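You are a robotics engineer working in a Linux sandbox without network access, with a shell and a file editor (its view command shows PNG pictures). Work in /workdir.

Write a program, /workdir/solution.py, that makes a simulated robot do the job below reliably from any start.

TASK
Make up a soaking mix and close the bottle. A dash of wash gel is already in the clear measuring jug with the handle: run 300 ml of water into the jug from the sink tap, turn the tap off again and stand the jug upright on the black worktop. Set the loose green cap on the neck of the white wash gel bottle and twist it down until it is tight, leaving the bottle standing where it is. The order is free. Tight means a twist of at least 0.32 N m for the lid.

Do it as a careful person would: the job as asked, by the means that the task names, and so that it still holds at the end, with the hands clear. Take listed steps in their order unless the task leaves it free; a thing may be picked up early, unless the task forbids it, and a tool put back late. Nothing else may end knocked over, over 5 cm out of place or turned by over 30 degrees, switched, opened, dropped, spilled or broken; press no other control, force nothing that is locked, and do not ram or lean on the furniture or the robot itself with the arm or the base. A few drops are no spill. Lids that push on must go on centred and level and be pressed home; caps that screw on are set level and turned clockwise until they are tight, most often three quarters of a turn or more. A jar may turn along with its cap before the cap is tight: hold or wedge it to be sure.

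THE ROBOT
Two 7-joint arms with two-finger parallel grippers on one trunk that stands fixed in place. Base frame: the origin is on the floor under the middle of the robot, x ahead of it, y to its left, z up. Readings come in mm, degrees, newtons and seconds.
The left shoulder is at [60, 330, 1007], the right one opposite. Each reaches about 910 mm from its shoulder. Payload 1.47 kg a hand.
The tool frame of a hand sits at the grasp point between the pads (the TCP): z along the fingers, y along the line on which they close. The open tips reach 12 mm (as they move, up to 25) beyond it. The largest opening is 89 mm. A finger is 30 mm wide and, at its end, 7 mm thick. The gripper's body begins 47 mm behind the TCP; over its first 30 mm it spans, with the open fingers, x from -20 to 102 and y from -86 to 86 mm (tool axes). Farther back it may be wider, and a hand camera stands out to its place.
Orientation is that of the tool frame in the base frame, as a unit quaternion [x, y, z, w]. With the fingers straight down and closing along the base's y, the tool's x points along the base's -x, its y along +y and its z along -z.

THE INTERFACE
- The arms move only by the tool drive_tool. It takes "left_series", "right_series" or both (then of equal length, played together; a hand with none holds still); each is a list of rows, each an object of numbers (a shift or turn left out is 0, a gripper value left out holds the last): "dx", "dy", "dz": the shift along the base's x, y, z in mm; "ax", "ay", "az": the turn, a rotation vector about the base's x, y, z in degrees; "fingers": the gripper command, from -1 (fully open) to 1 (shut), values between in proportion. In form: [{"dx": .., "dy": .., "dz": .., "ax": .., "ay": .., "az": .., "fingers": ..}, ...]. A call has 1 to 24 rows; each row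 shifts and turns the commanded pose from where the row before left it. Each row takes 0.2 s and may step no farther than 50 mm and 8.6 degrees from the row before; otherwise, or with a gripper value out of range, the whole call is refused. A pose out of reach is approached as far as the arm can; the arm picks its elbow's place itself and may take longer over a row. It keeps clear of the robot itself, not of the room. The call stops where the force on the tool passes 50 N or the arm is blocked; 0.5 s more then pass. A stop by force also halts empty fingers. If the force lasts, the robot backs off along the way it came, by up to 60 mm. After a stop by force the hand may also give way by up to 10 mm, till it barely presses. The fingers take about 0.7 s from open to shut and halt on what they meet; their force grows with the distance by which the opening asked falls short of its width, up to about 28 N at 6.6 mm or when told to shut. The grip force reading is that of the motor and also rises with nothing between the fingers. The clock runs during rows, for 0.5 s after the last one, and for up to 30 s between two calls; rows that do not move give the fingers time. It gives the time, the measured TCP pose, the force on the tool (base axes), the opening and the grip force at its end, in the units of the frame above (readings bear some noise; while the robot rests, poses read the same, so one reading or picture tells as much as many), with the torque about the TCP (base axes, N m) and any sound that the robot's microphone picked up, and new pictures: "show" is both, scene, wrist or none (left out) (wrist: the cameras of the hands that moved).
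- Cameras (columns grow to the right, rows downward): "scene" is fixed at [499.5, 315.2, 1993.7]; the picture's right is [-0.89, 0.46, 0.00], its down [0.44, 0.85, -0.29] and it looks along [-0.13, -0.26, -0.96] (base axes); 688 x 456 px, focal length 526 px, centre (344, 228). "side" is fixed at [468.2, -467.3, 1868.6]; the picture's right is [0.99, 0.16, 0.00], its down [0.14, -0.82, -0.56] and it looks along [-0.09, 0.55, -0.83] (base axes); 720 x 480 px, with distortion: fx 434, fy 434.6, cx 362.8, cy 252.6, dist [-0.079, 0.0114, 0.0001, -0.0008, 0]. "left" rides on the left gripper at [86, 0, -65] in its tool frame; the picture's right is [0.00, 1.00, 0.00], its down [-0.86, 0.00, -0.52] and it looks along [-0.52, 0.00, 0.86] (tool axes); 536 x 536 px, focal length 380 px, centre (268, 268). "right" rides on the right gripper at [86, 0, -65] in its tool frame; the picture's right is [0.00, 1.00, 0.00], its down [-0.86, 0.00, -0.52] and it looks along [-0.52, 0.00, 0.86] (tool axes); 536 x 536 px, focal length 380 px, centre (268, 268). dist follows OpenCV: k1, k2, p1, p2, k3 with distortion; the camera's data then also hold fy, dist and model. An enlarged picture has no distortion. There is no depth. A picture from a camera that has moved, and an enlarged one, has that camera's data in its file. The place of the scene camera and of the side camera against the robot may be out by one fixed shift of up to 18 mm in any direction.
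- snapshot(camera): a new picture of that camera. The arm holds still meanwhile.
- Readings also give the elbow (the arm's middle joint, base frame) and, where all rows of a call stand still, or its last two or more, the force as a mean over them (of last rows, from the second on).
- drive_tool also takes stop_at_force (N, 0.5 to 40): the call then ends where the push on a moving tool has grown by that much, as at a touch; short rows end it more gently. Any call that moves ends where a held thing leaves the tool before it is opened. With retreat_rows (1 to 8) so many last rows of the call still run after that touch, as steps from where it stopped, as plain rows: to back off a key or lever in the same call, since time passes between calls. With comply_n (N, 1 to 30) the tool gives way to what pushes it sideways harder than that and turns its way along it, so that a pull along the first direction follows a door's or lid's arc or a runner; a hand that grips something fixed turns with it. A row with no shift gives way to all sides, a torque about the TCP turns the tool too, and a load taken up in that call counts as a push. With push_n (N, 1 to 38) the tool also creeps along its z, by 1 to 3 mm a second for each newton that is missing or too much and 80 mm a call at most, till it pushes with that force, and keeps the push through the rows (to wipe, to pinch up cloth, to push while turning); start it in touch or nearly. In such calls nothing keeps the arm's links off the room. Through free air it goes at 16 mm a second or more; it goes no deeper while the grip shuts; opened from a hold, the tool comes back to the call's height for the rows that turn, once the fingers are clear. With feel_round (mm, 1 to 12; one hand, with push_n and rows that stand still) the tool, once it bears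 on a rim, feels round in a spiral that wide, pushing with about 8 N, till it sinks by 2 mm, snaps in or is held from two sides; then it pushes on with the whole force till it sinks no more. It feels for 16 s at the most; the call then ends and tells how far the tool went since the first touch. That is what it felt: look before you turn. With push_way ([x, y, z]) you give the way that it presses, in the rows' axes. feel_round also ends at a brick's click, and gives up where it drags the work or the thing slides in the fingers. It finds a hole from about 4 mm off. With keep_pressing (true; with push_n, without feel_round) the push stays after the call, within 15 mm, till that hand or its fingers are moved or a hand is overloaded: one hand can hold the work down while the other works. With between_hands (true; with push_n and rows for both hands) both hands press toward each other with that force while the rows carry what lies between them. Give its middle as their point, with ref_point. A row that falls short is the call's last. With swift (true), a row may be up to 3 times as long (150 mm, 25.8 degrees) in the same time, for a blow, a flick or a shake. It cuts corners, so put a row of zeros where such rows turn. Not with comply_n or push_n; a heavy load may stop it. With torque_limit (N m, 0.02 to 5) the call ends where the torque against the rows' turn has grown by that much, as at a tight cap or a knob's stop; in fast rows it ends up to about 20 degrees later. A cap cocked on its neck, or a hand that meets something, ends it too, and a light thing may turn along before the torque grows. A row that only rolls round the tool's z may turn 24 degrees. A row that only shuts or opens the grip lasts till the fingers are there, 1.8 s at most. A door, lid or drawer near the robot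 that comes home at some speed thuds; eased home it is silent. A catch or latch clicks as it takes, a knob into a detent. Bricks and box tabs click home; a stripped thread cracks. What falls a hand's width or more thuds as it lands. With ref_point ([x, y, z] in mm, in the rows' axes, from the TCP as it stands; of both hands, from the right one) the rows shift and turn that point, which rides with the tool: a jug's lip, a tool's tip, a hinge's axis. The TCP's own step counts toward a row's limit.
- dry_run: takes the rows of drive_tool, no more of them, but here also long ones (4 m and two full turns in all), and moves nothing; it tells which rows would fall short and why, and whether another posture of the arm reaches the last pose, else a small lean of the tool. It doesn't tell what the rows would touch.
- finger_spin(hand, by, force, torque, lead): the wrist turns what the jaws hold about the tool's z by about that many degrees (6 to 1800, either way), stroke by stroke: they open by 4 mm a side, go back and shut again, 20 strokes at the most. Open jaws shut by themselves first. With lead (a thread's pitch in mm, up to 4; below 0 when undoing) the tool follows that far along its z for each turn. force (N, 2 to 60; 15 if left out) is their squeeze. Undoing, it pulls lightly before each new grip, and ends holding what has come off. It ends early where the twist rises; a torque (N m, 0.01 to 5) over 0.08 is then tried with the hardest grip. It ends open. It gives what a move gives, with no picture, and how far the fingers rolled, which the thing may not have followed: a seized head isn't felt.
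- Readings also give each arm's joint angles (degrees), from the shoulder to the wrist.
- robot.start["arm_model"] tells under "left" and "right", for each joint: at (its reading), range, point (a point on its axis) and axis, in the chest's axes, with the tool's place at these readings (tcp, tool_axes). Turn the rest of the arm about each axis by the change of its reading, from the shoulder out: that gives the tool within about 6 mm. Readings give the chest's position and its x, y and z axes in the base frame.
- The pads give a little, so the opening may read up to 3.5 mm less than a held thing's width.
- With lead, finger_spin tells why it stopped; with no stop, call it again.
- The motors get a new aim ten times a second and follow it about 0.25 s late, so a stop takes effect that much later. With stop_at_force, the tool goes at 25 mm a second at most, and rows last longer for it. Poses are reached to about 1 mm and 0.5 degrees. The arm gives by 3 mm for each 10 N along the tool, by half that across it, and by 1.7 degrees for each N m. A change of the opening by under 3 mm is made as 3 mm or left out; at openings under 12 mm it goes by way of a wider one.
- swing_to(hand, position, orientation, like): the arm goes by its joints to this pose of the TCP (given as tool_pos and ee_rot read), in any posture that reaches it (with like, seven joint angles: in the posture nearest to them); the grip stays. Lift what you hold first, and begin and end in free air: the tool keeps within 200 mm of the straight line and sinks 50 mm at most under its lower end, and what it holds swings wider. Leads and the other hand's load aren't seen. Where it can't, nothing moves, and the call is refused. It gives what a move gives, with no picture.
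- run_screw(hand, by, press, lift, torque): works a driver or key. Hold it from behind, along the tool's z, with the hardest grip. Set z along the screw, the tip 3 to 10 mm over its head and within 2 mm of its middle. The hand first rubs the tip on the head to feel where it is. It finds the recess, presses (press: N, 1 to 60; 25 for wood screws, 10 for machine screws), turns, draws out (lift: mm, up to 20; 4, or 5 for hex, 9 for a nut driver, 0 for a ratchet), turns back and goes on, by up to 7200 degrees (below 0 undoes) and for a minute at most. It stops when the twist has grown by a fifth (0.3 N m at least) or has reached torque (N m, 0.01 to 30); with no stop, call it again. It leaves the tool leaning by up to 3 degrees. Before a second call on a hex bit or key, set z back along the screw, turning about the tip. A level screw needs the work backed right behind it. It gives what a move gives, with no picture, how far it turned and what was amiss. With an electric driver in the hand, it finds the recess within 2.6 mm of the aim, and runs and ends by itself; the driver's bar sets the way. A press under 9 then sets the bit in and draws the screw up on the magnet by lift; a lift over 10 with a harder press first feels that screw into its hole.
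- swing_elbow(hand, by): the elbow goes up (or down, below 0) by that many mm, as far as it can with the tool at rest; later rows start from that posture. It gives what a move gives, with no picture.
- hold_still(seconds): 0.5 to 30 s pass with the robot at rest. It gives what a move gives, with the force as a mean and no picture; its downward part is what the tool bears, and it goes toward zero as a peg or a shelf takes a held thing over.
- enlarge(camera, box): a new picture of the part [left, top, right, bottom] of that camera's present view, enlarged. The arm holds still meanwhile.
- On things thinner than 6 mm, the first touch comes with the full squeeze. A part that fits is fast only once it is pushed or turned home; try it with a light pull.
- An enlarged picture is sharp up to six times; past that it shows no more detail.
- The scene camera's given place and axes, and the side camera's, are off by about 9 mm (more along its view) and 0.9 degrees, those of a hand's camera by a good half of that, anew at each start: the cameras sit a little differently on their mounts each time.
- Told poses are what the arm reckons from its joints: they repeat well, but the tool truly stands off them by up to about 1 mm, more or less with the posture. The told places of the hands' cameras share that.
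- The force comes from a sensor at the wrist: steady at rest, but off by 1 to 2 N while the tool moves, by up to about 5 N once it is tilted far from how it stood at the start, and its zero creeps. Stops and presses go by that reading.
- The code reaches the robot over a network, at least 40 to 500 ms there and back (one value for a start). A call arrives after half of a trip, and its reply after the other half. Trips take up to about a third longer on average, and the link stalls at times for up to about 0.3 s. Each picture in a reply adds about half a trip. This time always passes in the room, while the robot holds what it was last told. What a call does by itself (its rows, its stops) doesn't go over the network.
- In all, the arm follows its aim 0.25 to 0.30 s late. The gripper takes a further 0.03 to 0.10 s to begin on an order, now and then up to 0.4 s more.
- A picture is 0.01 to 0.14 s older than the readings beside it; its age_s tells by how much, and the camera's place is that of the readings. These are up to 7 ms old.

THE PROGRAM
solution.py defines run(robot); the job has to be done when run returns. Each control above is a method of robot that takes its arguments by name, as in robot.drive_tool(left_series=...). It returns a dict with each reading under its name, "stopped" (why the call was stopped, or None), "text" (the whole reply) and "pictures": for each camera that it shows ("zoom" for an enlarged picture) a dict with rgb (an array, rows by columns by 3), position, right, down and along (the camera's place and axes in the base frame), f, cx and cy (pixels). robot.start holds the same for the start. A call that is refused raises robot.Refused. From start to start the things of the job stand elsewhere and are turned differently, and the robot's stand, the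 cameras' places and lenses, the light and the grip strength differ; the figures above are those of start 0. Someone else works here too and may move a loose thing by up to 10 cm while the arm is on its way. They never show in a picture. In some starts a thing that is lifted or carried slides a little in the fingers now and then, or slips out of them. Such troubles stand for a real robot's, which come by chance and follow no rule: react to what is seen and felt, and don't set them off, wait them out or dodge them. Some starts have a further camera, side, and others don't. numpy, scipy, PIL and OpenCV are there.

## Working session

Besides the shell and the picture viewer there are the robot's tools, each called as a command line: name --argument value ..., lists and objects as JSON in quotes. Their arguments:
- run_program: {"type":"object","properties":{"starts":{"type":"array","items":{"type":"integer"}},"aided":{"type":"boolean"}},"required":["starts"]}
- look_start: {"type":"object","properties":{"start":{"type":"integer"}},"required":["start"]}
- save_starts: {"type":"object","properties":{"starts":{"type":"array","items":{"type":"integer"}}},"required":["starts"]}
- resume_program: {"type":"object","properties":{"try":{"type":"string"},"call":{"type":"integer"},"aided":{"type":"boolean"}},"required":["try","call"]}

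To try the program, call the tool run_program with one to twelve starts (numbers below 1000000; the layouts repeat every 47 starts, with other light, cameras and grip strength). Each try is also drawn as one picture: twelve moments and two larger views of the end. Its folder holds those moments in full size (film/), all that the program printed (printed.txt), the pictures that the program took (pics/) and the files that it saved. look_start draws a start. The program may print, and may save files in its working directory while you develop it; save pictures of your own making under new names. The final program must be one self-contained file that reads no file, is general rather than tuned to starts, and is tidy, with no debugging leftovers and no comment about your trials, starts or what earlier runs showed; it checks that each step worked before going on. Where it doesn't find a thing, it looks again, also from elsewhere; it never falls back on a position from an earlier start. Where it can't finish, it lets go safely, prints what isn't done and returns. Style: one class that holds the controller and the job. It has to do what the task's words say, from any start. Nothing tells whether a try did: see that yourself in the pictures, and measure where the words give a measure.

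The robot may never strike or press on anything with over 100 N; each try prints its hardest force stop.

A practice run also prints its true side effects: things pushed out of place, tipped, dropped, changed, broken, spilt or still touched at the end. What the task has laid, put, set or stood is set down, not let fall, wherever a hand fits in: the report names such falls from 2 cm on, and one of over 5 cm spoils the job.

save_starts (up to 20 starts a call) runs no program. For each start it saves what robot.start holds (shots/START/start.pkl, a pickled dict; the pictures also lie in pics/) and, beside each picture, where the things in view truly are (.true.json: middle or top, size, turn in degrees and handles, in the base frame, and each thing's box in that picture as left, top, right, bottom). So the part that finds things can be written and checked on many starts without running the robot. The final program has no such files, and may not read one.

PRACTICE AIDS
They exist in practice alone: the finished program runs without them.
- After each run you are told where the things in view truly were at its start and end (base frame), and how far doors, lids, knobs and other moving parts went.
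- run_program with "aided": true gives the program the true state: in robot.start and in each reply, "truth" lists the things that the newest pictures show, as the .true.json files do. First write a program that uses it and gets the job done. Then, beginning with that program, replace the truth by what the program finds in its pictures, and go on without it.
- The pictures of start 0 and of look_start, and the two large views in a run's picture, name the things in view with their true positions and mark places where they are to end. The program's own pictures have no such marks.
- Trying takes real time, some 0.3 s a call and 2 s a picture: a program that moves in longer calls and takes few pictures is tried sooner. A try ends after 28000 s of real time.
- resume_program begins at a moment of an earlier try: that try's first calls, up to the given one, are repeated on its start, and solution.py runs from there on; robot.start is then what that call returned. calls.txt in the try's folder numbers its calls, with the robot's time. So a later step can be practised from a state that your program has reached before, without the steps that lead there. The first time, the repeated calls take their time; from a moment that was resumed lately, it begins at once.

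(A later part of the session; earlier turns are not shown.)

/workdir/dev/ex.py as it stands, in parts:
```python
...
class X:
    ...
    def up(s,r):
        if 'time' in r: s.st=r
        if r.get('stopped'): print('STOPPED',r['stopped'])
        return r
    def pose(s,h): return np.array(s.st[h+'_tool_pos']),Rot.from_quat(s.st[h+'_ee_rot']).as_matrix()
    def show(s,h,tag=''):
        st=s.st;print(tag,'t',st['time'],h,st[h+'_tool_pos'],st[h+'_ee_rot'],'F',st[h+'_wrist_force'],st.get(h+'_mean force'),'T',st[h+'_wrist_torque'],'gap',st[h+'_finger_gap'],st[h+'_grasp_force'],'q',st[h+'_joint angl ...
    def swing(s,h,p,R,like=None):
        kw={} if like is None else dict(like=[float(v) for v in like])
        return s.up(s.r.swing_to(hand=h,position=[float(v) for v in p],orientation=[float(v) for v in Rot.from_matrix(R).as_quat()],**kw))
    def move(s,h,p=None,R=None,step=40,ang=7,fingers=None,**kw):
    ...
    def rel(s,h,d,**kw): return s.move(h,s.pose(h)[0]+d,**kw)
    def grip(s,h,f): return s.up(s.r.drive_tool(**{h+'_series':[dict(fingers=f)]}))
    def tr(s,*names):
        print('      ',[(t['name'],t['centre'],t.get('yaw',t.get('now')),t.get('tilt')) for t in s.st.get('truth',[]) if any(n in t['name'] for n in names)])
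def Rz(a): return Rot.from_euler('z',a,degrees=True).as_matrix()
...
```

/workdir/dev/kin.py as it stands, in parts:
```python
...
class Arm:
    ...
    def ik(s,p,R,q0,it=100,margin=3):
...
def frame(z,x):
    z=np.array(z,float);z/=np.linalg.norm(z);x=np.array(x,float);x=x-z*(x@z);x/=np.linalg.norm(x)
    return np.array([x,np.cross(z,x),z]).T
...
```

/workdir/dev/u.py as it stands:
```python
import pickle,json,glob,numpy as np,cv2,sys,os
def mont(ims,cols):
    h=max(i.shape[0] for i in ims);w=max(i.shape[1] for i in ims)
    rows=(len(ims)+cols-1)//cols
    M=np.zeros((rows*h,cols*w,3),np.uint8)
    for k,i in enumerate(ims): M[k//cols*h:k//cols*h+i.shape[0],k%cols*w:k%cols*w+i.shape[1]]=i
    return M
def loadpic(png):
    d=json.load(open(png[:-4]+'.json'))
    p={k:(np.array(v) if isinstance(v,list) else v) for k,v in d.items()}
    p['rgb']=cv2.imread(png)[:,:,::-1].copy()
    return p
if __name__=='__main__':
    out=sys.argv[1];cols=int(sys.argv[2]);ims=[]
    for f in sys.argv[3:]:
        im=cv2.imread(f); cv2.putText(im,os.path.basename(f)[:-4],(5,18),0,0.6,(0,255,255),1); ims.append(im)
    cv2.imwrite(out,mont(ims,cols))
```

```bash
cd /workdir; d=$(ls -d runs/* | tail -1); echo $d; sed 's/ q \[.*\]//' $d/printed.txt | cut -c1-220
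```

```text
runs/006_start1
 t 18.5 left [587.9, 475.7, 1134.7] [-0.571, 0.821, -0.003, 0.002] F [0.2, -0.4, 5.1] None T [-0.01, 0.08, 0.03] gap 37.3 24.8 
grip t 24.3 left [588.0, 476.0, 1130.1] [1.0, 0.002, 0.0, 0.002] F [-0.3, 0.4, 0.1] [-0.18, 0.19, 0.05] T [-0.02, -0.06, -0.01] gap 37.3 24.5 
push 10 t 26.0 left [587.7, 476.0, 1130.1] [1.0, 0.001, 0.002, 0.003] F [0.7, -0.2, 10.4] [0.5, -0.37, 9.19] T [-0.18, 0.06, -0.03] gap 37.3 24.7 
       [('wash gel bottle', [588.0, 476.0, 1019.0], 168.0, 0), ('lid', [588.0, 476.0, 1116.0], -110.0, 0)]
0 t 27.8 left [587.8, 475.8, 1129.8] [0.967, -0.255, 0.002, 0.004] F [0.6, 0.1, 9.5] None T [-0.18, -0.04, 0.02] gap 37.3 24.6 
       [('wash gel bottle', [588.0, 476.0, 1019.0], 168.0, 0), ('lid', [588.0, 476.0, 1116.0], -140.0, 0)]
1 t 29.6 left [588.0, 475.5, 1129.6] [0.867, -0.499, 0.002, 0.003] F [0.1, -0.3, 9.6] None T [-0.14, 0.23, 0.03] gap 37.3 24.9 
       [('wash gel bottle', [588.0, 476.0, 1019.0], 167.0, 0), ('lid', [587.0, 476.0, 1116.0], -170.0, 0)]
relax t 31.2 left [588.0, 475.5, 1129.6] [0.867, -0.498, 0.001, 0.004] F [0.2, -0.2, 2.9] [0.02, -0.08, 3.79] T [-0.11, 0.06, 0.0] gap 37.3 25.1 
grip t 35.8 left [587.4, 476.2, 1134.3] [1.0, -0.001, 0.001, 0.002] F [-0.6, -0.1, 0.0] [-0.48, -0.17, 0.02] T [-0.03, -0.05, 0.01] gap 37.6 24.4 
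push 20 t 37.4 left [587.0, 476.1, 1134.2] [1.0, -0.001, 0.008, 0.001] F [0.2, -1.2, 20.2] [0.19, -1.05, 15.83] T [-0.13, -0.01, 0.04] gap 37.6 25.2 
       [('wash gel bottle', [588.0, 476.0, 1019.0], 167.0, 0), ('lid', [588.0, 476.0, 1116.0], -170.0, 0)]
0 t 39.2 left [587.3, 476.1, 1133.8] [0.966, -0.26, 0.008, -0.002] F [-0.9, -1.4, 19.7] None T [-0.12, -0.08, 0.04] gap 37.6 24.4 
       [('wash gel bottle', [588.0, 476.0, 1019.0], 167.0, 0), ('lid', [588.0, 476.0, 1115.0], 160.0, 0)]
1 t 41.0 left [587.5, 476.3, 1133.4] [0.866, -0.5, 0.007, -0.002] F [-0.7, -1.0, 17.9] None T [-0.13, -0.03, 0.03] gap 37.6 24.9 
       [('wash gel bottle', [588.0, 476.0, 1019.0], 167.0, 0), ('lid', [588.0, 476.0, 1115.0], 130.0, 0)]
relax t 42.6 left [587.8, 476.2, 1133.5] [0.866, -0.5, 0.004, -0.001] F [0.5, 0.5, 2.9] [0.07, 0.12, 5.56] T [0.01, -0.33, 0.02] gap 37.6 24.6 
grip t 47.3 left [587.7, 476.1, 1134.0] [1.0, 0.0, 0.0, -0.001] F [-0.9, -0.4, 2.8] [-0.67, -0.34, 1.84] T [-0.04, -0.01, 0.0] gap 37.3 24.5 
push 30 t 48.9 left [587.2, 476.0, 1133.7] [1.0, -0.001, 0.01, -0.002] F [-2.9, -2.9, 29.1] [-1.92, -1.94, 21.73] T [-0.13, 0.03, 0.01] gap 37.3 24.9 
       [('wash gel bottle', [588.0, 476.0, 1019.0], 167.0, 0), ('lid', [588.0, 476.0, 1115.0], 130.0, 0)]
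0 t 50.7 left [587.4, 476.0, 1132.3] [0.966, -0.259, 0.01, -0.005] F [-1.7, -2.0, 29.1] None T [-0.15, 0.07, 0.04] gap 37.3 24.8 
       [('wash gel bottle', [588.0, 476.0, 1019.0], 167.0, 0), ('lid', [588.0, 476.0, 1115.0], 100.0, 0)]
1 t 52.5 left [587.4, 476.0, 1131.4] [0.865, -0.501, 0.009, -0.008] F [-0.9, -1.9, 28.9] None T [-0.12, 0.11, 0.04] gap 37.3 24.9 
       [('wash gel bottle', [588.0, 476.0, 1019.0], 167.0, 0), ('lid', [588.0, 476.0, 1114.0], 70.0, 0)]
relax t 54.1 left [588.8, 476.1, 1131.3] [0.865, -0.501, 0.003, -0.004] F [-0.2, -0.1, 2.5] [-0.15, -0.41, 7.87] T [0.04, -0.21, 0.0] gap 37.3 24.8 
grip t 58.9 left [588.1, 476.0, 1134.7] [1.0, 0.003, -0.002, -0.001] F [-0.3, 0.2, 0.0] [-0.31, 0.08, 0.04] T [-0.02, -0.05, 0.0] gap 37.3 25.0 
push 30 t 60.5 left [588.0, 475.8, 1133.7] [1.0, 0.001, 0.01, -0.004] F [-1.6, -2.2, 28.7] [-1.13, -1.4, 20.93] T [-0.09, 0.0, -0.03] gap 37.3 25.1 
       [('wash gel bottle', [588.0, 476.0, 1019.0], 167.0, 0), ('lid', [588.0, 476.0, 1114.0], 70.0, 0)]
0 t 62.3 left [588.0, 475.8, 1131.2] [0.967, -0.255, 0.008, -0.006] F [-1.6, -2.7, 28.0] None T [-0.14, 0.08, 0.04] gap 37.6 24.9 
       [('wash gel bottle', [588.0, 476.0, 1019.0], 167.0, 0), ('lid', [588.0, 476.0, 1114.0], 41.0, 0)]
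1 t 64.1 left [587.7, 475.9, 1125.7] [0.869, -0.495, 0.004, -0.008] F [-1.0, -1.5, 24.8] None T [-0.17, 0.08, 0.16] gap 37.3 23.7 
       [('wash gel bottle', [588.0, 476.0, 1019.0], 167.0, 0), ('lid', [588.0, 476.0, 1114.0], 17.0, 0)]
relax t 65.7 left [588.0, 476.3, 1125.7] [0.867, -0.499, 0.002, -0.004] F [-0.1, 0.1, 2.3] [-0.57, -0.3, 6.69] T [0.04, -0.23, 0.01] gap 37.3 23.4 
grip t 70.3 left [587.7, 476.4, 1134.1] [1.0, 0.0, 0.002, -0.002] F [-0.3, 0.2, 0.1] [-0.32, 0.13, 0.08] T [-0.01, -0.04, 0.0] gap 37.6 24.9 
push 30 t 71.9 left [587.6, 476.2, 1133.3] [1.0, -0.002, 0.013, -0.004] F [-1.7, -2.6, 28.6] [-1.14, -1.66, 20.34] T [-0.07, 0.0, -0.01] gap 37.6 25.2 
       [('wash gel bottle', [588.0, 477.0, 1019.0], 166.0, 0), ('lid', [588.0, 477.0, 1114.0], 16.0, 0)]
0 t 74.1 left [588.6, 477.7, 1124.0] [0.967, -0.255, 0.014, -0.007] F [-0.1, -0.4, 27.7] None T [-0.13, 0.02, 0.22] gap 37.3 23.8 
       [('wash gel bottle', [589.0, 478.0, 1019.0], 154.0, 0), ('lid', [589.0, 478.0, 1114.0], -1.0, 0)]
1 t 76.1 left [588.3, 476.8, 1120.5] [0.867, -0.498, 0.012, -0.008] F [-0.9, -0.7, 27.9] None T [-0.11, 0.12, 0.21] gap 37.3 23.3 
       [('wash gel bottle', [588.0, 478.0, 1019.0], 124.0, 0), ('lid', [588.0, 477.0, 1114.0], -30.0, 0)]
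relax t 77.7 left [588.5, 476.9, 1120.5] [0.866, -0.5, 0.008, -0.005] F [1.3, 0.7, 2.7] [0.87, 0.72, 7.76] T [0.02, -0.32, 0.05] gap 37.3 23.4 
grip t 82.3 left [588.4, 475.3, 1134.5] [1.0, 0.0, -0.002, 0.001] F [-0.2, 0.8, -0.2] [-0.32, 0.56, -0.11] T [-0.05, -0.04, -0.01] gap 37.3 24.5 
push 30 t 83.9 left [587.7, 476.9, 1134.0] [1.0, -0.001, 0.011, -0.003] F [-0.5, 1.5, 28.4] [-0.26, 1.33, 19.99] T [0.04, -0.04, -0.09] gap 37.3 25.2 
       [('wash gel bottle', [588.0, 477.0, 1019.0], 124.0, 0), ('lid', [588.0, 477.0, 1114.0], -30.0, 0)]
0 t 86.1 left [588.5, 475.7, 1127.7] [0.967, -0.254, 0.011, -0.002] F [0.9, -1.1, 27.7] None T [-0.09, 0.01, 0.22] gap 37.3 24.3 
       [('wash gel bottle', [589.0, 476.0, 1019.0], 101.0, 0), ('lid', [589.0, 476.0, 1114.0], -54.0, 0)]
1 t 87.9 left [588.3, 475.6, 1120.6] [0.868, -0.496, 0.009, -0.006] F [0.7, -0.8, 27.7] None T [-0.1, 0.03, 0.18] gap 37.3 24.3 
       [('wash gel bottle', [589.0, 475.0, 1019.0], 75.0, 0), ('lid', [589.0, 475.0, 1114.0], -81.0, 0)]
relax t 89.5 left [588.3, 475.1, 1120.6] [0.866, -0.499, 0.006, -0.004] F [1.5, 1.0, 2.7] [1.59, 0.63, 8.18] T [-0.02, -0.4, 0.06] gap 37.3 23.4 
grip t 94.1 left [588.0, 475.8, 1133.7] [1.0, -0.002, 0.0, -0.001] F [0.0, -0.4, -0.1] [-0.16, -0.27, -0.06] T [-0.01, -0.03, -0.01] gap 37.3 24.4 
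push 30 t 95.7 left [587.8, 474.9, 1133.3] [1.0, -0.003, 0.013, -0.002] F [-1.6, -3.9, 28.4] [-1.05, -2.66, 19.87] T [-0.12, -0.06, -0.03] gap 37.3 25.3 
       [('wash gel bottle', [589.0, 475.0, 1019.0], 75.0, 0), ('lid', [589.0, 475.0, 1114.0], -81.0, 0)]
0 t 97.5 left [589.3, 476.9, 1129.1] [0.966, -0.258, 0.014, -0.006] F [2.7, 0.4, 27.1] None T [-0.14, -0.05, 0.12] gap 37.3 24.3 
       [('wash gel bottle', [590.0, 477.0, 1019.0], 49.0, 0), ('lid', [590.0, 477.0, 1114.0], -107.0, 0)]
1 t 99.3 left [588.5, 477.7, 1122.7] [0.869, -0.495, 0.01, -0.009] F [-0.4, -0.7, 26.2] None T [-0.17, 0.07, 0.26] gap 37.6 23.8 
       [('wash gel bottle', [589.0, 477.0, 1019.0], 25.0, 0), ('lid', [589.0, 477.0, 1114.0], -131.0, 0)]
relax t 100.9 left [588.8, 477.5, 1122.8] [0.866, -0.499, 0.005, -0.006] F [0.6, 1.5, 2.6] [0.62, 1.05, 7.29] T [0.17, -0.3, 0.03] gap 37.3 24.5 
grip t 105.0 left [588.1, 476.2, 1134.8] [1.0, -0.001, 0.0, 0.0] F [-0.3, 0.4, 0.1] [-0.24, 0.37, 0.02] T [-0.06, -0.04, 0.01] gap 37.3 24.3 
push 30 t 106.6 left [587.8, 476.4, 1134.0] [1.0, -0.002, 0.013, -0.003] F [-2.1, -1.5, 29.0] [-1.32, -0.73, 19.82] T [-0.07, -0.02, -0.01] gap 37.3 25.5 
       [('wash gel bottle', [589.0, 477.0, 1019.0], 25.0, 0), ('lid', [589.0, 477.0, 1114.0], -131.0, 0)]
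0 t 108.9 left [589.1, 476.1, 1127.8] [0.967, -0.256, 0.012, -0.006] F [0.3, -0.4, 27.8] None T [-0.16, -0.04, 0.21] gap 37.3 24.9 
       [('wash gel bottle', [590.0, 476.0, 1019.0], 1.0, 0), ('lid', [590.0, 476.0, 1114.0], -155.0, 0)]
1 t 110.7 left [588.5, 476.6, 1125.1] [0.867, -0.498, 0.011, -0.01] F [0.8, 0.4, 27.5] None T [-0.1, 0.07, 0.23] gap 37.6 24.5 
       [('wash gel bottle', [589.0, 477.0, 1019.0], -28.0, 0), ('lid', [589.0, 477.0, 1114.0], 176.0, 0)]
relax t 112.2 left [588.9, 476.5, 1125.0] [0.866, -0.5, 0.004, -0.006] F [1.1, 1.0, 2.8] [1.15, 0.78, 8.0] T [0.04, -0.38, 0.06] gap 37.3 24.7 
grip t 117.9 left [587.9, 476.1, 1133.7] [1.0, 0.0, -0.002, 0.002] F [-0.1, 0.2, 0.0] [-0.15, 0.11, 0.03] T [-0.05, -0.01, 0.0] gap 37.3 24.6 
push 30 t 119.5 left [587.0, 475.9, 1133.3] [1.0, -0.002, 0.013, 0.0] F [-3.1, -2.5, 28.8] [-2.09, -1.72, 17.71] T [-0.12, -0.02, -0.04] gap 37.3 24.6 
       [('wash gel bottle', [588.0, 476.0, 1019.0], -28.0, 0), ('lid', [588.0, 476.0, 1114.0], 176.0, 0)]
0 t 121.7 left [588.5, 476.9, 1126.5] [0.966, -0.257, 0.014, -0.005] F [2.8, 0.0, 27.5] None T [-0.12, -0.05, 0.16] gap 37.3 24.9 
       [('wash gel bottle', [590.0, 477.0, 1019.0], -51.0, 0), ('lid', [590.0, 477.0, 1114.0], 153.0, 0)]
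1 t 123.4 left [588.6, 476.5, 1115.0] [0.867, -0.499, 0.01, -0.007] F [-1.1, -0.8, 25.1] None T [-0.2, 0.11, 0.18] gap 37.3 23.9 
       [('wash gel bottle', [589.0, 476.0, 1019.0], -71.0, 0), ('lid', [589.0, 476.0, 1114.0], 133.0, 0)]
relax t 125.0 left [588.5, 476.6, 1115.0] [0.866, -0.5, 0.005, -0.004] F [1.2, 0.5, 2.8] [0.92, 0.18, 7.51] T [0.01, -0.34, 0.04] gap 37.3 24.1 
grip t 130.1 left [588.3, 476.0, 1133.8] [1.0, -0.001, 0.001, -0.001] F [-0.1, 0.0, 0.0] [-0.16, 0.05, -0.11] T [-0.03, -0.02, 0.0] gap 37.3 25.0 
push 30 t 131.7 left [587.8, 475.2, 1133.5] [1.0, -0.001, 0.015, -0.003] F [-2.8, -2.6, 28.4] [-1.6, -2.09, 19.43] T [-0.1, 0.02, 0.05] gap 37.3 24.8 
       [('wash gel bottle', [589.0, 476.0, 1019.0], -71.0, 0), ('lid', [589.0, 476.0, 1114.0], 133.0, 0)]
0 t 133.5 left [589.2, 476.7, 1124.4] [0.966, -0.256, 0.018, -0.005] F [2.0, 1.0, 28.0] None T [-0.15, 0.0, 0.18] gap 37.3 24.3 
       [('wash gel bottle', [590.0, 477.0, 1019.0], -100.0, 0), ('lid', [590.0, 477.0, 1114.0], 104.0, 0)]
1 t 135.3 left [589.0, 476.7, 1110.3] [0.867, -0.498, 0.009, -0.001] F [0.2, -0.3, 21.9] None T [-0.22, 0.28, 0.06] gap 37.3 24.8 
       [('wash gel bottle', [589.0, 476.0, 1019.0], -123.0, 0), ('lid', [589.0, 476.0, 1114.0], 81.0, 0)]
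relax t 136.9 left [588.5, 475.9, 1110.7] [0.865, -0.502, 0.006, 0.0] F [1.4, 0.2, 2.4] [1.33, 0.24, 6.75] T [-0.04, -0.18, 0.04] gap 37.3 25.3 
```

```bash
cd /workdir; grep -n " 7[5-9]\.\| 80\." runs/006_start1/calls.txt; cat > /tmp/t.py <<'E'
def run(robot):
    x=X(robot);h='left'
    x.grip(h,-0.25);x.move(h,(588,477.5,1160),Rz(180)@D,ang=8)
    x.grip(h,0.62)
    r=x.rel(h,(0,0,-20),step=2,stop_at_force=3);x.show(h);x.tr('lid','bottle')
    for push in (20,30,38):
        r=x.up(robot.drive_tool(left_series=[dict()]*8,push_n=push))
        for k in range(2):
            r=x.up(robot.drive_tool(left_series=[dict(az=-2.5)]*6,push_n=push,torque_limit=0.34));x.show(h,push);x.tr('lid','bottle')
    for k in range(3):
        x.up(robot.drive_tool(left_series=[dict(dz=-.4)]*2));x.show(h,'down')
        r=x.up(robot.drive_tool(left_series=[dict(az=-2.5)]*6,torque_limit=0.34));x.show(h);x.tr('lid','bottle')
    x.rel(h,(0,0,30),step=5)
E
cat dev/kin.py dev/ex.py /tmp/t.py > solution.py
```

```text
51:51 76.1 s drive_tool
52:52 77.7 s drive_tool
53:53 78.6 s drive_tool
54:54 80.8 s drive_tool
```

resume_program --try "runs/006_start1" --call 52 --aided true

```text
start 1: the program ran to its end; ended at 115 s after 20 calls; force stops 0; side effects: detergent bottle/cap is still touched; picture: runs/007_start1/film.png
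truly, at the start (base frame, mm): measuring jug middle [577.0, 69.0, 985.0], turned -10.0 degrees; black worktop top [630.0, 650.0, 920.0], turned -90.0 degrees; wash gel bottle middle [588.0, 476.0, 1019.0], turned 172.0 degrees
truly, at the end (base frame, mm): measuring jug middle [577.0, 69.0, 985.0], turned -10.0 degrees; wash gel bottle middle [591.0, 472.0, 1019.0], turned 14.0 degrees; lid middle [591.0, 472.0, 1114.0], turned -147.0 degrees; dosing cup middle [830.0, 200.0, 955.0], turned -90.0 degrees
.2, 22.3, -47.4, 65.3, 16.5, 97.7, -69.8] 
       [('wash gel bottle', [589.0, 482.0, 1019.0], 87.0, 0), ('lid', [589.0, 482.0, 1114.0], -69.0, 0)]
30 t 98.1 left [587.4, 479.4, 1145.5] [0.868, -0.496, 0.011, -0.012] F [-0.2, 1.2, 30.6] None T [0.17, -0.03, 0.23] gap 13.5 2.9 q [16.1, 20.9, -44.7, 66.6, 14.8, 96.1, -84.0] 
       [('wash gel bottle', [592.0, 482.0, 1019.0], 73.0, 0), ('lid', [592.0, 482.0, 1114.0], -83.0, 0)]
38 t 102.5 left [588.4, 480.0, 1144.9] [0.797, -0.604, 0.011, -0.019] F [0.7, 1.8, 38.1] None T [-0.01, -0.22, 0.29] gap 14.5 4.3 q [14.8, 19.7, -42.0, 67.6, 13.2, 94.8, -98.0] 
       [('wash gel bottle', [594.0, 482.0, 1019.0], 61.0, 0), ('lid', [594.0, 482.0, 1114.0], -97.0, 0)]
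38 t 104.3 left [588.2, 477.9, 1145.2] [0.712, -0.702, 0.012, -0.019] F [0.8, -0.2, 37.8] None T [-0.22, -0.19, 0.35] gap 14.5 3.6 q [13.0, 19.1, -39.2, 67.8, 12.5, 94.6, -112.3] 
       [('wash gel bottle', [594.0, 479.0, 1019.0], 47.0, 0), ('lid', [594.0, 479.0, 1114.0], -112.0, 0)]
down t 105.3 left [588.3, 477.9, 1145.1] [0.711, -0.703, 0.012, -0.019] F [0.1, -0.1, 39.2] None T [-0.24, -0.18, 0.32] gap 14.5 3.7 q [13.0, 19.1, -39.2, 67.8, 12.6, 94.6, -112.3] 
 t 107.0 left [588.6, 477.3, 1145.0] [-0.612, 0.791, -0.014, 0.019] F [0.4, -0.7, 40.2] None T [-0.37, -0.13, 0.35] gap 14.5 3.4 q [11.2, 18.4, -36.5, 68.2, 11.9, 94.2, -127.0] 
       [('wash gel bottle', [594.0, 476.0, 1019.0], 34.0, 0), ('lid', [594.0, 476.0, 1114.0], -126.0, 0)]
down t 108.0 left [588.6, 477.3, 1145.0] [-0.612, 0.791, -0.014, 0.02] F [0.9, -0.6, 40.7] None T [-0.4, -0.13, 0.32] gap 14.5 3.7 q [11.2, 18.3, -36.5, 68.3, 11.9, 94.1, -127.0] 
 t 109.8 left [588.8, 476.2, 1145.2] [-0.504, 0.863, -0.013, 0.019] F [2.9, -1.5, 40.3] None T [-0.51, -0.13, 0.26] gap 13.9 3.4 q [9.2, 18.3, -34.0, 67.7, 11.4, 94.5, -141.4] 
       [('wash gel bottle', [593.0, 474.0, 1019.0], 23.0, 0), ('lid', [593.0, 474.0, 1114.0], -137.0, 0)]
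down t 110.8 left [588.8, 476.1, 1145.1] [-0.503, 0.864, -0.014, 0.019] F [2.3, -1.2, 41.9] None T [-0.53, -0.11, 0.22] gap 13.9 2.8 q [9.2, 18.3, -33.9, 67.8, 11.4, 94.5, -141.5] 
 t 112.6 left [588.9, 474.8, 1145.3] [-0.385, 0.923, -0.011, 0.02] F [3.6, -2.9, 41.9] None T [-0.68, 0.0, 0.23] gap 13.9 2.5 q [7.6, 17.8, -31.5, 67.9, 10.6, 94.4, -156.1] 
       [('wash gel bottle', [591.0, 473.0, 1019.0], 14.0, 0), ('lid', [591.0, 473.0, 1114.0], -147.0, 0)]
STOPPED stopped in row 6 (left hand): the held thing left the tool; the commanded pose is now the measured one
```

```bash
cd /workdir; d=$(ls -d runs/* | tail -1); echo $d; sed 's/ q \[.*\]//' $d/printed.txt | cut -c1-200 | head -12
```

```text
runs/007_start1
STOPPED stopped in row 9 (left hand): the force on the tool changed by as much as was asked; the commanded pose now lies on the row's line, as far along as the tool got
 t 84.5 left [587.9, 476.6, 1146.3] [1.0, 0.0, -0.001, 0.001] F [-0.3, 0.4, 0.7] None T [-0.02, -0.04, 0.0] gap 17.2 0.0 
       [('wash gel bottle', [588.0, 477.0, 1019.0], 123.0, 0), ('lid', [588.0, 477.0, 1114.0], -31.0, 0)]
20 t 88.8 left [586.7, 477.9, 1145.8] [0.992, -0.127, 0.007, -0.003] F [-0.5, 0.4, 19.6] None T [0.01, 0.16, 0.18] gap 17.5 1.3 
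       [('wash gel bottle', [588.0, 480.0, 1019.0], 111.0, 0), ('lid', [588.0, 480.0, 1114.0], -44.0, 0)]
20 t 90.6 left [587.2, 478.2, 1145.8] [0.966, -0.257, 0.006, -0.004] F [-0.8, 0.8, 19.5] None T [0.03, 0.06, 0.16] gap 17.5 1.9 
       [('wash gel bottle', [589.0, 480.0, 1019.0], 98.0, 0), ('lid', [589.0, 480.0, 1114.0], -58.0, 0)]
30 t 96.3 left [586.3, 479.3, 1145.5] [0.926, -0.377, 0.007, -0.007] F [-2.8, 0.5, 30.1] None T [0.12, 0.1, 0.27] gap 13.2 1.1 
       [('wash gel bottle', [589.0, 482.0, 1019.0], 87.0, 0), ('lid', [589.0, 482.0, 1114.0], -69.0, 0)]
30 t 98.1 left [587.4, 479.4, 1145.5] [0.868, -0.496, 0.011, -0.012] F [-0.2, 1.2, 30.6] None T [0.17, -0.03, 0.23] gap 13.5 2.9 
       [('wash gel bottle', [592.0, 482.0, 1019.0], 73.0, 0), ('lid', [592.0, 482.0, 1114.0], -83.0, 0)]
38 t 102.5 left [588.4, 480.0, 1144.9] [0.797, -0.604, 0.011, -0.019] F [0.7, 1.8, 38.1] None T [-0.01, -0.22, 0.29] gap 14.5 4.3 
```

```bash
cd /workdir; cat > /tmp/t.py <<'E'
def best_ik(arm,p,R,q0):
    rng=np.random.default_rng(0);best=None
    for k in range(25):
        s=np.array(q0,float)
        if k: s[6]=rng.uniform(-170,170);s[4]=rng.uniform(-90,90);s[:4]+=rng.normal(0,20,4)
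        q,ok=arm.ik(p,R,s,margin=8)
        if not ok: continue
        c=np.abs(q-q0)[:6].sum()*.3+abs(q[6])*.3+abs(q[4])*.5+abs(q[2])*.5
        if best is None or c<best[0]: best=(c,q)
    return None if best is None else best[1]
def run(robot):
    x=X(robot);L='left';Rt='right'
    A={h:Arm(robot.start['arm_model'][h],np.array(robot.start['chest position'])) for h in(L,Rt)}
    def go(h,p,R):
        q=best_ik(A[h],p,R,x.st[h+'_joint angles']);print('ik',np.round(q))
        x.swing(h,p,R,q);x.show(h)
    J=np.array([555.3,72.8,1050]);u=np.array([.707,-.707,0]);n=np.array([-.707,-.707,0]);Z=np.array([0,0,1.]);a=np.radians(40)
    R=frame(u*np.sin(a)-Z*np.cos(a),u*np.cos(a)+Z*np.sin(a));off=49*n-2*u-5*Z
    go(L,J+off+[0,0,150],R)
    x.grip(L,0.25)
    x.move(L,J+off+[0,0,50]);x.move(L,J+off,step=15,show='wrist');x.show(L);x.tr('jug')
    x.up(robot.hold_still(seconds=1));x.show(L)
    x.grip(L,1);x.show(L);x.tr('jug')
    x.rel(L,(0,0,15),step=5);x.up(robot.hold_still(seconds=1));x.show(L);x.tr('jug')
    t=np.radians(30);s=np.radians(30)
    b=np.array([0,np.cos(t),-np.sin(t)]);X0=np.array([1.,0,0])
    RL=frame(np.cos(s)*b+np.sin(s)*X0,np.cos(s)*X0-np.sin(s)*b);PL=np.array([722,-285,1008.])
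    x.move(Rt,(450,-430,1280))
    go(Rt,PL-RL[:,2]*70+[-60,0,130],RL)
    x.move(Rt,PL-RL[:,2]*70,fingers=-0.35,show='wrist');x.show(Rt)
    x.move(Rt,PL,step=10,show='both');x.show(Rt)
    x.grip(Rt,1);x.show(Rt);x.tr('tap')
    x.move(L,np.array([574,-248,1065])+off-10*u,step=25,show='both');x.show(L);x.tr('jug','tap')
    for k in range(3): x.up(robot.hold_still(seconds=1));x.show(L)
    piv=np.array([791,-285,992.])
    def turn(d,**kw):
        n=int(np.ceil(abs(d)/3))
        return x.up(robot.drive_tool(right_series=[dict(ay=d/n)]*n,ref_point=[float(v) for v in piv-x.pose(Rt)[0]],**kw))
    for k in range(4):
        r=turn(3,show='both' if k==3 else 'none');x.show(Rt,'open');x.tr('tap')
        for j in range(2):
            r=x.up(robot.hold_still(seconds=.5));print('   ',r['time'],r['left_mean force'],r['left_wrist_torque'],{a:b for a,b in r.items() if not a.startswith(('left_','right_','chest','text','truth','pictures','time'))})
    turn(-12);x.show(Rt,'shut');x.tr('tap','jug')
    for k in range(3): x.up(robot.hold_still(seconds=1));x.show(L)
    robot.snapshot(camera='left')
E
cat dev/kin.py dev/ex.py /tmp/t.py > solution.py
```

```text
(no output)
```

run_program --starts '[1]' --aided true

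```text
start 1: the program ran to its end; ended at 51 s after 34 calls; force stops 0; side effects: measuring jug is still touched; sink tap is still touched; picture: runs/008_start1/film.png
truly, at the start (base frame, mm): measuring jug middle [577.0, 69.0, 985.0], turned -10.0 degrees; black worktop top [630.0, 650.0, 920.0], turned -90.0 degrees; wash gel bottle middle [588.0, 476.0, 1019.0], turned 172.0 degrees
truly, at the end (base frame, mm): measuring jug middle [588.0, -247.0, 997.0], turned -11.0 degrees; black worktop top [630.0, 650.0, 920.0], turned -90.0 degrees; wash gel bottle middle [588.0, 476.0, 1019.0], turned 172.0 degrees; sink tap middle [774.0, -283.0, 997.0], turned to -0.0 degrees (shut 0.0, open 50.0); laundry soap bar middle [805.0, -385.0, 969.0], turned -95.0 degrees; soap dish middle [805.0, -375.0, 935.0], turned -98.0 degrees
truly, parts that move: tumble dryer power key slides from 0 (shut) to 3 (open) mm: -0 at the start, -0 to -0 on the way, -0 at the end; tumble dryer start key slides from 0 (shut) to 3 (open) mm: -0 at the start, -0 to -0 on the way, -0 at the end; tumble dryer buzzer key slides from 0 (shut) to 3 (open) mm: -0 at the start, -0 to -0 on the way, -0 at the end; sink tap turns from 0 (shut) to 50 (open) degrees: -0 at the start, -0 to 10.6 on the way, -0 at the end; tumble dryer time key slides from 0 (shut) to 3 (open) mm: -0 at the start, -0 to -0 on the way, -0 at the end
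0.316, 0.132] F [-0.3, -0.1, -1.3] [-0.18, -0.12, -1.21] T [-0.03, 0.05, 0.05] gap 8.9 24.9 q [72.0, 34.6, -26.8, 74.8, 15.4, 34.2, 0.3] 
open t 33.8 right [722.1, -284.8, 1009.9] [0.844, -0.142, 0.204, -0.475] F [-3.8, 0.5, -1.1] None T [-0.27, -0.07, -0.27] gap 32.7 24.6 q [-19.3, 23.6, 11.1, 97.5, 70.6, 54.9, -33.1] 
       [('sink tap', [774.0, -283.0, 998.0], 2.0, None)]
    34.9 [-0.2, -0.09, -1.19] [-0.02, 0.06, 0.06] {'stopped': None}
    35.9 [-0.2, -0.09, -1.18] [-0.03, 0.06, 0.05] {'stopped': None}
open t 36.7 right [722.9, -284.4, 1013.5] [0.85, -0.156, 0.18, -0.47] F [-4.1, 0.4, -1.8] None T [-0.4, 0.04, -0.22] gap 32.7 24.6 q [-18.6, 24.1, 10.4, 95.4, 67.3, 56.2, -27.5] 
       [('sink tap', [774.0, -283.0, 998.0], 4.8, None)]
    37.8 [-0.19, -0.09, -1.24] [-0.04, 0.06, 0.05] {'stopped': None}
    38.8 [-0.2, -0.09, -1.3] [-0.02, 0.07, 0.06] {'stopped': None}
open t 39.6 right [723.7, -284.6, 1017.1] [0.855, -0.166, 0.155, -0.466] F [-6.3, 0.7, -1.2] None T [-0.49, 0.1, -0.2] gap 32.7 25.4 q [-18.1, 25.1, 9.6, 92.7, 64.0, 58.4, -22.4] 
       [('sink tap', [775.0, -283.0, 999.0], 7.7, None)]
    40.7 [-0.21, -0.03, -1.41] [-0.03, 0.08, 0.05] {'stopped': None}
    41.7 [-0.22, -0.02, -1.53] [-0.06, 0.07, 0.04] {'stopped': None}
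open t 42.5 right [725.5, -284.5, 1020.3] [0.859, -0.178, 0.134, -0.462] F [-5.6, 0.6, -2.0] None T [-0.5, 0.09, -0.23] gap 32.3 25.2 q [-17.5, 26.0, 9.0, 90.3, 61.4, 60.2, -17.7] 
       [('sink tap', [775.0, -283.0, 1000.0], 10.6, None)]
    43.7 [-0.22, -0.04, -1.79] [-0.04, 0.07, 0.06] {'stopped': None}
    44.7 [-0.22, -0.04, -1.97] [-0.07, 0.09, 0.04] {'stopped': None}
shut t 46.1 right [721.3, -284.4, 1007.5] [0.841, -0.135, 0.219, -0.476] F [-5.3, 0.8, 0.6] None T [-0.44, 0.22, -0.32] gap 32.7 25.1 q [-19.8, 23.2, 11.8, 98.9, 72.8, 53.9, -36.6] 
       [('measuring jug', [588.0, -247.0, 997.0], -11.0, 3), ('sink tap', [774.0, -283.0, 997.0], -0.0, None)]
 t 47.7 left [530.7, -273.7, 1059.6] [0.868, -0.358, 0.317, 0.13] F [-0.2, 0.0, -2.1] [-0.22, -0.02, -2.08] T [-0.06, 0.1, 0.05] gap 8.9 24.5 q [72.2, 34.6, -26.9, 74.9, 15.2, 34.1, 0.4] 
 t 49.2 left [530.7, -273.7, 1059.6] [0.868, -0.358, 0.317, 0.13] F [-0.3, -0.1, -2.1] [-0.23, -0.04, -2.07] T [-0.04, 0.09, 0.06] gap 8.9 25.0 q [72.2, 34.6, -26.9, 74.9, 15.2, 34.1, 0.4] 
 t 50.8 left [530.7, -273.7, 1059.6] [0.868, -0.358, 0.317, 0.13] F [-0.3, 0.0, -2.1] [-0.23, -0.03, -2.07] T [-0.06, 0.09, 0.05] gap 8.9 24.9 q [72.2, 34.6, -26.9, 74.9, 15.2, 34.1, 0.5]
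```

```bash
cd /workdir; d=$(ls -d runs/* | tail -1); echo $d; cut -c1-250 $d/printed.txt | head -40; ls $d/pics/*.png | grep -v 000_
```

```text
runs/008_start1
ik [ 64. -16. -30. 111.  -0.  44. -13.]
 t 3.3 left [519.5, 39.6, 1194.4] [0.869, -0.358, 0.316, 0.13] F [-0.3, -0.4, 0.0] None T [0.03, 0.0, 0.08] gap 88.8 0.0 q [66.1, -16.8, -31.6, 111.4, -1.2, 43.7, -11.7] 
 t 7.1 left [518.9, 39.6, 1044.5] [0.868, -0.359, 0.316, 0.131] F [-0.2, -0.3, 0.0] None T [0.02, 0.0, 0.07] gap 32.7 0.1 q [67.5, -13.0, -35.5, 132.6, 6.1, 19.2, -19.9] 
       [('measuring jug', [577.0, 69.0, 985.0], -10.0, 0)]
 t 8.7 left [519.0, 39.7, 1045.1] [0.868, -0.359, 0.316, 0.131] F [-0.3, -0.2, -0.1] [-0.26, -0.2, -0.13] T [0.01, -0.02, 0.07] gap 32.7 0.0 q [67.4, -13.0, -35.4, 132.6, 6.0, 19.3, -19.8] 
 t 9.8 left [519.2, 39.7, 1045.5] [0.868, -0.36, 0.318, 0.129] F [-1.0, -0.2, 2.2] [-0.43, -0.04, 0.69] T [0.1, -0.11, 0.08] gap 9.2 24.8 q [67.2, -13.0, -35.1, 132.6, 5.5, 19.1, -19.5] 
       [('measuring jug', [578.0, 68.0, 985.0], -12.0, 0)]
 t 12.6 left [519.0, 39.3, 1059.5] [0.868, -0.359, 0.316, 0.132] F [-0.2, -0.1, -1.3] [-0.31, -0.14, -1.33] T [-0.04, 0.05, 0.05] gap 8.9 25.1 q [66.3, -13.9, -34.2, 131.0, 4.6, 21.8, -18.4] 
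       [('measuring jug', [576.0, 66.0, 997.0], -11.0, 3)]
ik [-29.   1.   8. 103.  67.  72. -24.]
 t 18.4 right [626.9, -337.9, 1168.3] [0.836, -0.13, 0.225, -0.483] F [-0.6, 1.1, -0.4] None T [-0.04, -0.07, -0.16] gap 88.8 0.1 q [-31.5, 1.4, 10.8, 103.6, 67.2, 72.0, -24.5] 
 t 20.5 right [686.6, -338.1, 1039.2] [0.836, -0.13, 0.225, -0.483] F [-0.8, 0.6, -0.3] None T [-0.01, -0.07, -0.15] gap 60.1 0.1 q [-28.1, 17.5, 12.2, 102.3, 70.7, 61.7, -37.2] 
 t 22.9 right [722.0, -284.2, 1007.9] [0.836, -0.131, 0.224, -0.483] F [-0.7, 0.8, -0.3] None T [-0.02, -0.08, -0.15] gap 60.1 0.1 q [-20.1, 23.5, 11.9, 98.9, 74.0, 54.4, -38.1] 
 t 24.9 right [721.9, -284.5, 1007.7] [0.837, -0.131, 0.225, -0.481] F [-3.8, 0.1, 0.3] [-1.42, 0.51, -0.04] T [-0.25, 0.02, -0.18] gap 33.3 25.2 q [-20.0, 23.4, 11.9, 99.0, 73.7, 54.2, -37.9] 
       [('sink tap', [774.0, -283.0, 997.0], 0.4, None)]
 t 28.2 left [531.0, -273.6, 1059.4] [0.869, -0.358, 0.315, 0.132] F [0.2, -0.4, -1.3] None T [0.01, 0.11, 0.05] gap 8.9 25.0 q [72.0, 34.6, -26.8, 74.8, 15.4, 34.2, 0.3] 
       [('measuring jug', [588.0, -247.0, 997.0], -11.0, 3), ('sink tap', [774.0, -283.0, 997.0], 0.3, None)]
 t 29.9 left [530.7, -273.5, 1059.5] [0.869, -0.358, 0.316, 0.132] F [-0.2, -0.2, -1.2] [-0.19, -0.13, -1.23] T [-0.01, 0.07, 0.06] gap 8.9 24.8 q [72.0, 34.6, -26.8, 74.8, 15.4, 34.2, 0.3] 
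 t 31.5 left [530.7, -273.5, 1059.5] [0.869, -0.358, 0.316, 0.132] F [-0.1, -0.1, -1.3] [-0.2, -0.13, -1.22] T [-0.03, 0.06, 0.05] gap 8.9 24.8 q [72.0, 34.6, -26.8, 74.8, 15.4, 34.2, 0.3] 
 t 33.0 left [530.7, -273.5, 1059.5] [0.869, -0.358, 0.316, 0.132] F [-0.3, -0.1, -1.3] [-0.18, -0.12, -1.21] T [-0.03, 0.05, 0.05] gap 8.9 24.9 q [72.0, 34.6, -26.8, 74.8, 15.4, 34.2, 0.3] 
open t 33.8 right [722.1, -284.8, 1009.9] [0.844, -0.142, 0.204, -0.475] F [-3.8, 0.5, -1.1] None T [-0.27, -0.07, -0.27] gap 32.7 24.6 q [-19.3, 23.6, 11.1, 97.5, 70.6, 54.9, -33.1] 
       [('sink tap', [774.0, -283.0, 998.0], 2.0, None)]
    34.9 [-0.2, -0.09, -1.19] [-0.02, 0.06, 0.06] {'stopped': None}
    35.9 [-0.2, -0.09, -1.18] [-0.03, 0.06, 0.05] {'stopped': None}
open t 36.7 right [722.9, -284.4, 1013.5] [0.85, -0.156, 0.18, -0.47] F [-4.1, 0.4, -1.8] None T [-0.4, 0.04, -0.22] gap 32.7 24.6 q [-18.6, 24.1, 10.4, 95.4, 67.3, 56.2, -27.5] 
       [('sink tap', [774.0, -283.0, 998.0], 4.8, None)]
    37.8 [-0.19, -0.09, -1.24] [-0.04, 0.06, 0.05] {'stopped': None}
    38.8 [-0.2, -0.09, -1.3] [-0.02, 0.07, 0.06] {'stopped': None}
open t 39.6 right [723.7, -284.6, 1017.1] [0.855, -0.166, 0.155, -0.466] F [-6.3, 0.7, -1.2] None T [-0.49, 0.1, -0.2] gap 32.7 25.4 q [-18.1, 25.1, 9.6, 92.7, 64.0, 58.4, -22.4] 
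       [('sink tap', [775.0, -283.0, 999.0], 7.7, None)]
    40.7 [-0.21, -0.03, -1.41] [-0.03, 0.08, 0.05] {'stopped': None}
    41.7 [-0.22, -0.02, -1.53] [-0.06, 0.07, 0.04] {'stopped': None}
open t 42.5 right [725.5, -284.5, 1020.3] [0.859, -0.178, 0.134, -0.462] F [-5.6, 0.6, -2.0] None T [-0.5, 0.09, -0.23] gap 32.3 25.2 q [-17.5, 26.0, 9.0, 90.3, 61.4, 60.2, -17.7] 
       [('sink tap', [775.0, -283.0, 1000.0], 10.6, None)]
    43.7 [-0.22, -0.04, -1.79] [-0.04, 0.07, 0.06] {'stopped': None}
    44.7 [-0.22, -0.04, -1.97] [-0.07, 0.09, 0.04] {'stopped': None}
shut t 46.1 right [721.3, -284.4, 1007.5] [0.841, -0.135, 0.219, -0.476] F [-5.3, 0.8, 0.6] None T [-0.44, 0.22, -0.32] gap 32.7 25.1 q [-19.8, 23.2, 11.8, 98.9, 72.8, 53.9, -36.6] 
       [('measuring jug', [588.0, -247.0, 997.0], -11.0, 3), ('sink tap', [774.0, -283.0, 997.0], -0.0, None)]
 t 47.7 left [530.7, -273.7, 1059.6] [0.868, -0.358, 0.317, 0.13] F [-0.2, 0.0, -2.1] [-0.22, -0.02, -2.08] T [-0.06, 0.1, 0.05] gap 8.9 24.5 q [72.2, 34.6, -26.9, 74.9, 15.2, 34.1, 0.4] 
 t 49.2 left [530.7, -273.7, 1059.6] [0.868, -0.358, 0.317, 0.13] F [-0.3, -0.1, -2.1] [-0.23, -0.04, -2.07] T [-0.04, 0.09, 0.06] gap 8.9 25.0 q [72.2, 34.6, -26.9, 74.9, 15.2, 34.1, 0.4] 
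runs/008_start1/pics/005_left.png
runs/008_start1/pics/014_right.png
runs/008_start1/pics/015_right.png
runs/008_start1/pics/015_scene.png
runs/008_start1/pics/017_left.png
runs/008_start1/pics/017_scene.png
runs/008_start1/pics/032_right.png
runs/008_start1/pics/032_scene.png
runs/008_start1/pics/040_left.png
```

```bash
cd /workdir; P=runs/008_start1/pics; python3 dev/u.py /tmp/a.png 3 $P/005_left.png $P/014_right.png $P/032_scene.png $P/032_right.png $P/040_left.png; python3 -c "
import cv2;a=cv2.imread('/tmp/a.png');cv2.imwrite('/tmp/a.png',cv2.resize(a,None,fx=.8,fy=.8,interpolation=cv2.INTER_AREA))"
```

```text
(no output)
```

View /tmp/a.png

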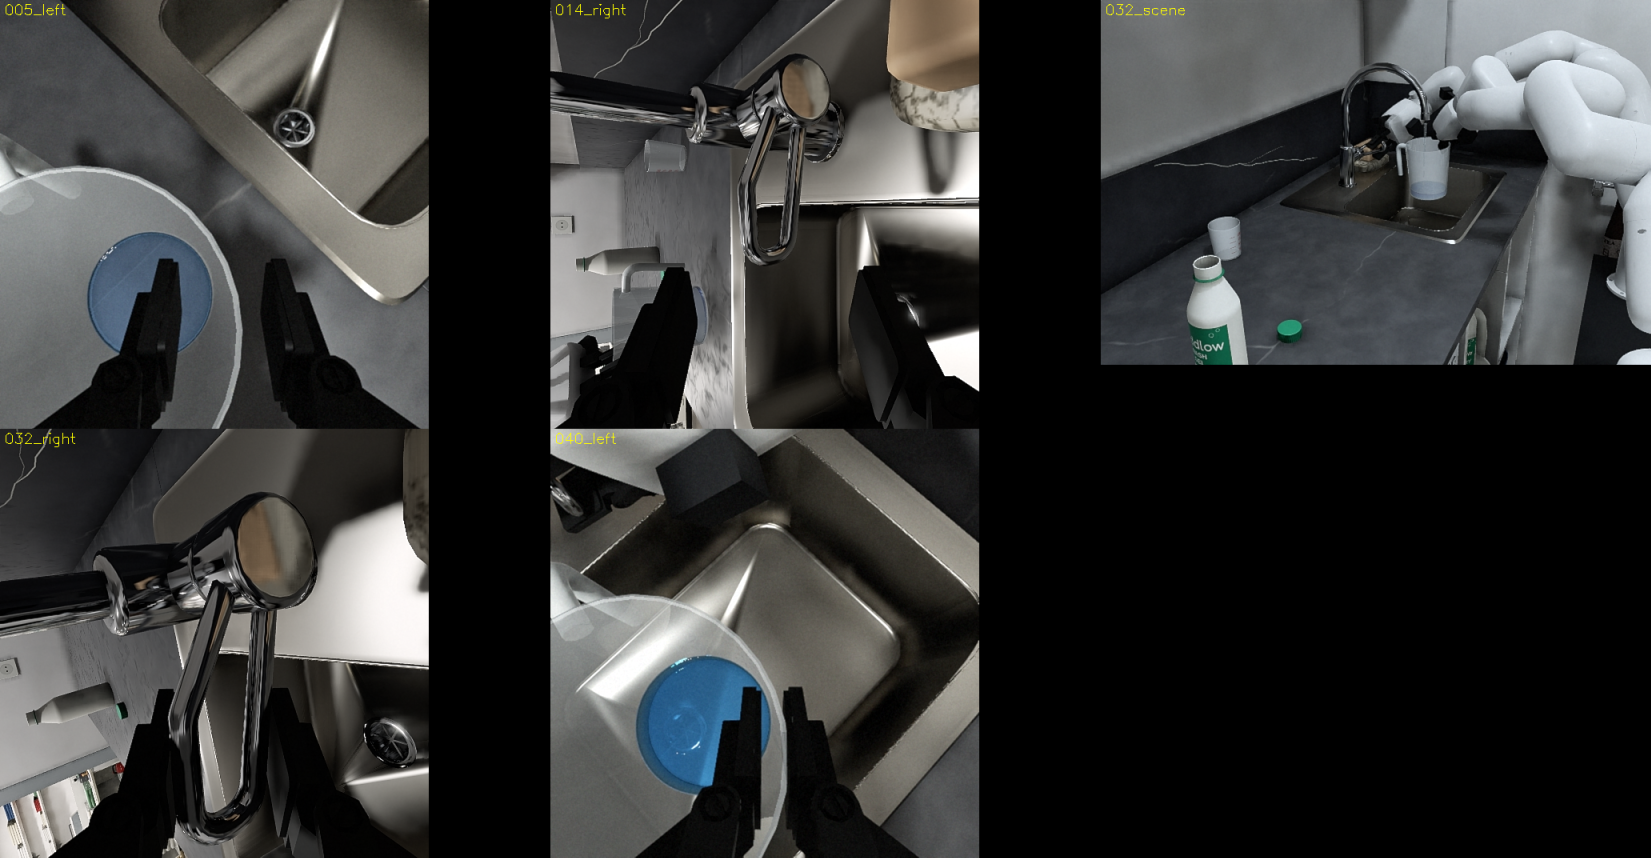

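```bash
cd /workdir; cat > /tmp/t.py <<'E'
def run(robot):
    x=X(robot);h='left'
    for d in [(1,0),(2,0),(3,0),(-1,0),(-2,0),(-3,0),(0,1),(0,2),(0,3),(0,-1),(0,-2),(0,-3)]:
        B=[t for t in x.st['truth'] if 'bottle' in t['name']][0]['centre']
        p=np.array([B[0]+d[0],B[1]+d[1],1150.])
        x.move(h,p);x.move(h,p)
        p0=x.pose(h)[0]
        r=x.up(robot.drive_tool(left_series=[dict(dz=-1.5)]*14,stop_at_force=2))
        print(d,B,p0,x.pose(h)[0],r['left_wrist_force']);x.tr('lid','bottle')
        x.rel(h,(0,0,1150-x.pose(h)[0][2]),step=4)
E
cat dev/kin.py dev/ex.py /tmp/t.py > solution.py
```

```text
(no output)
```

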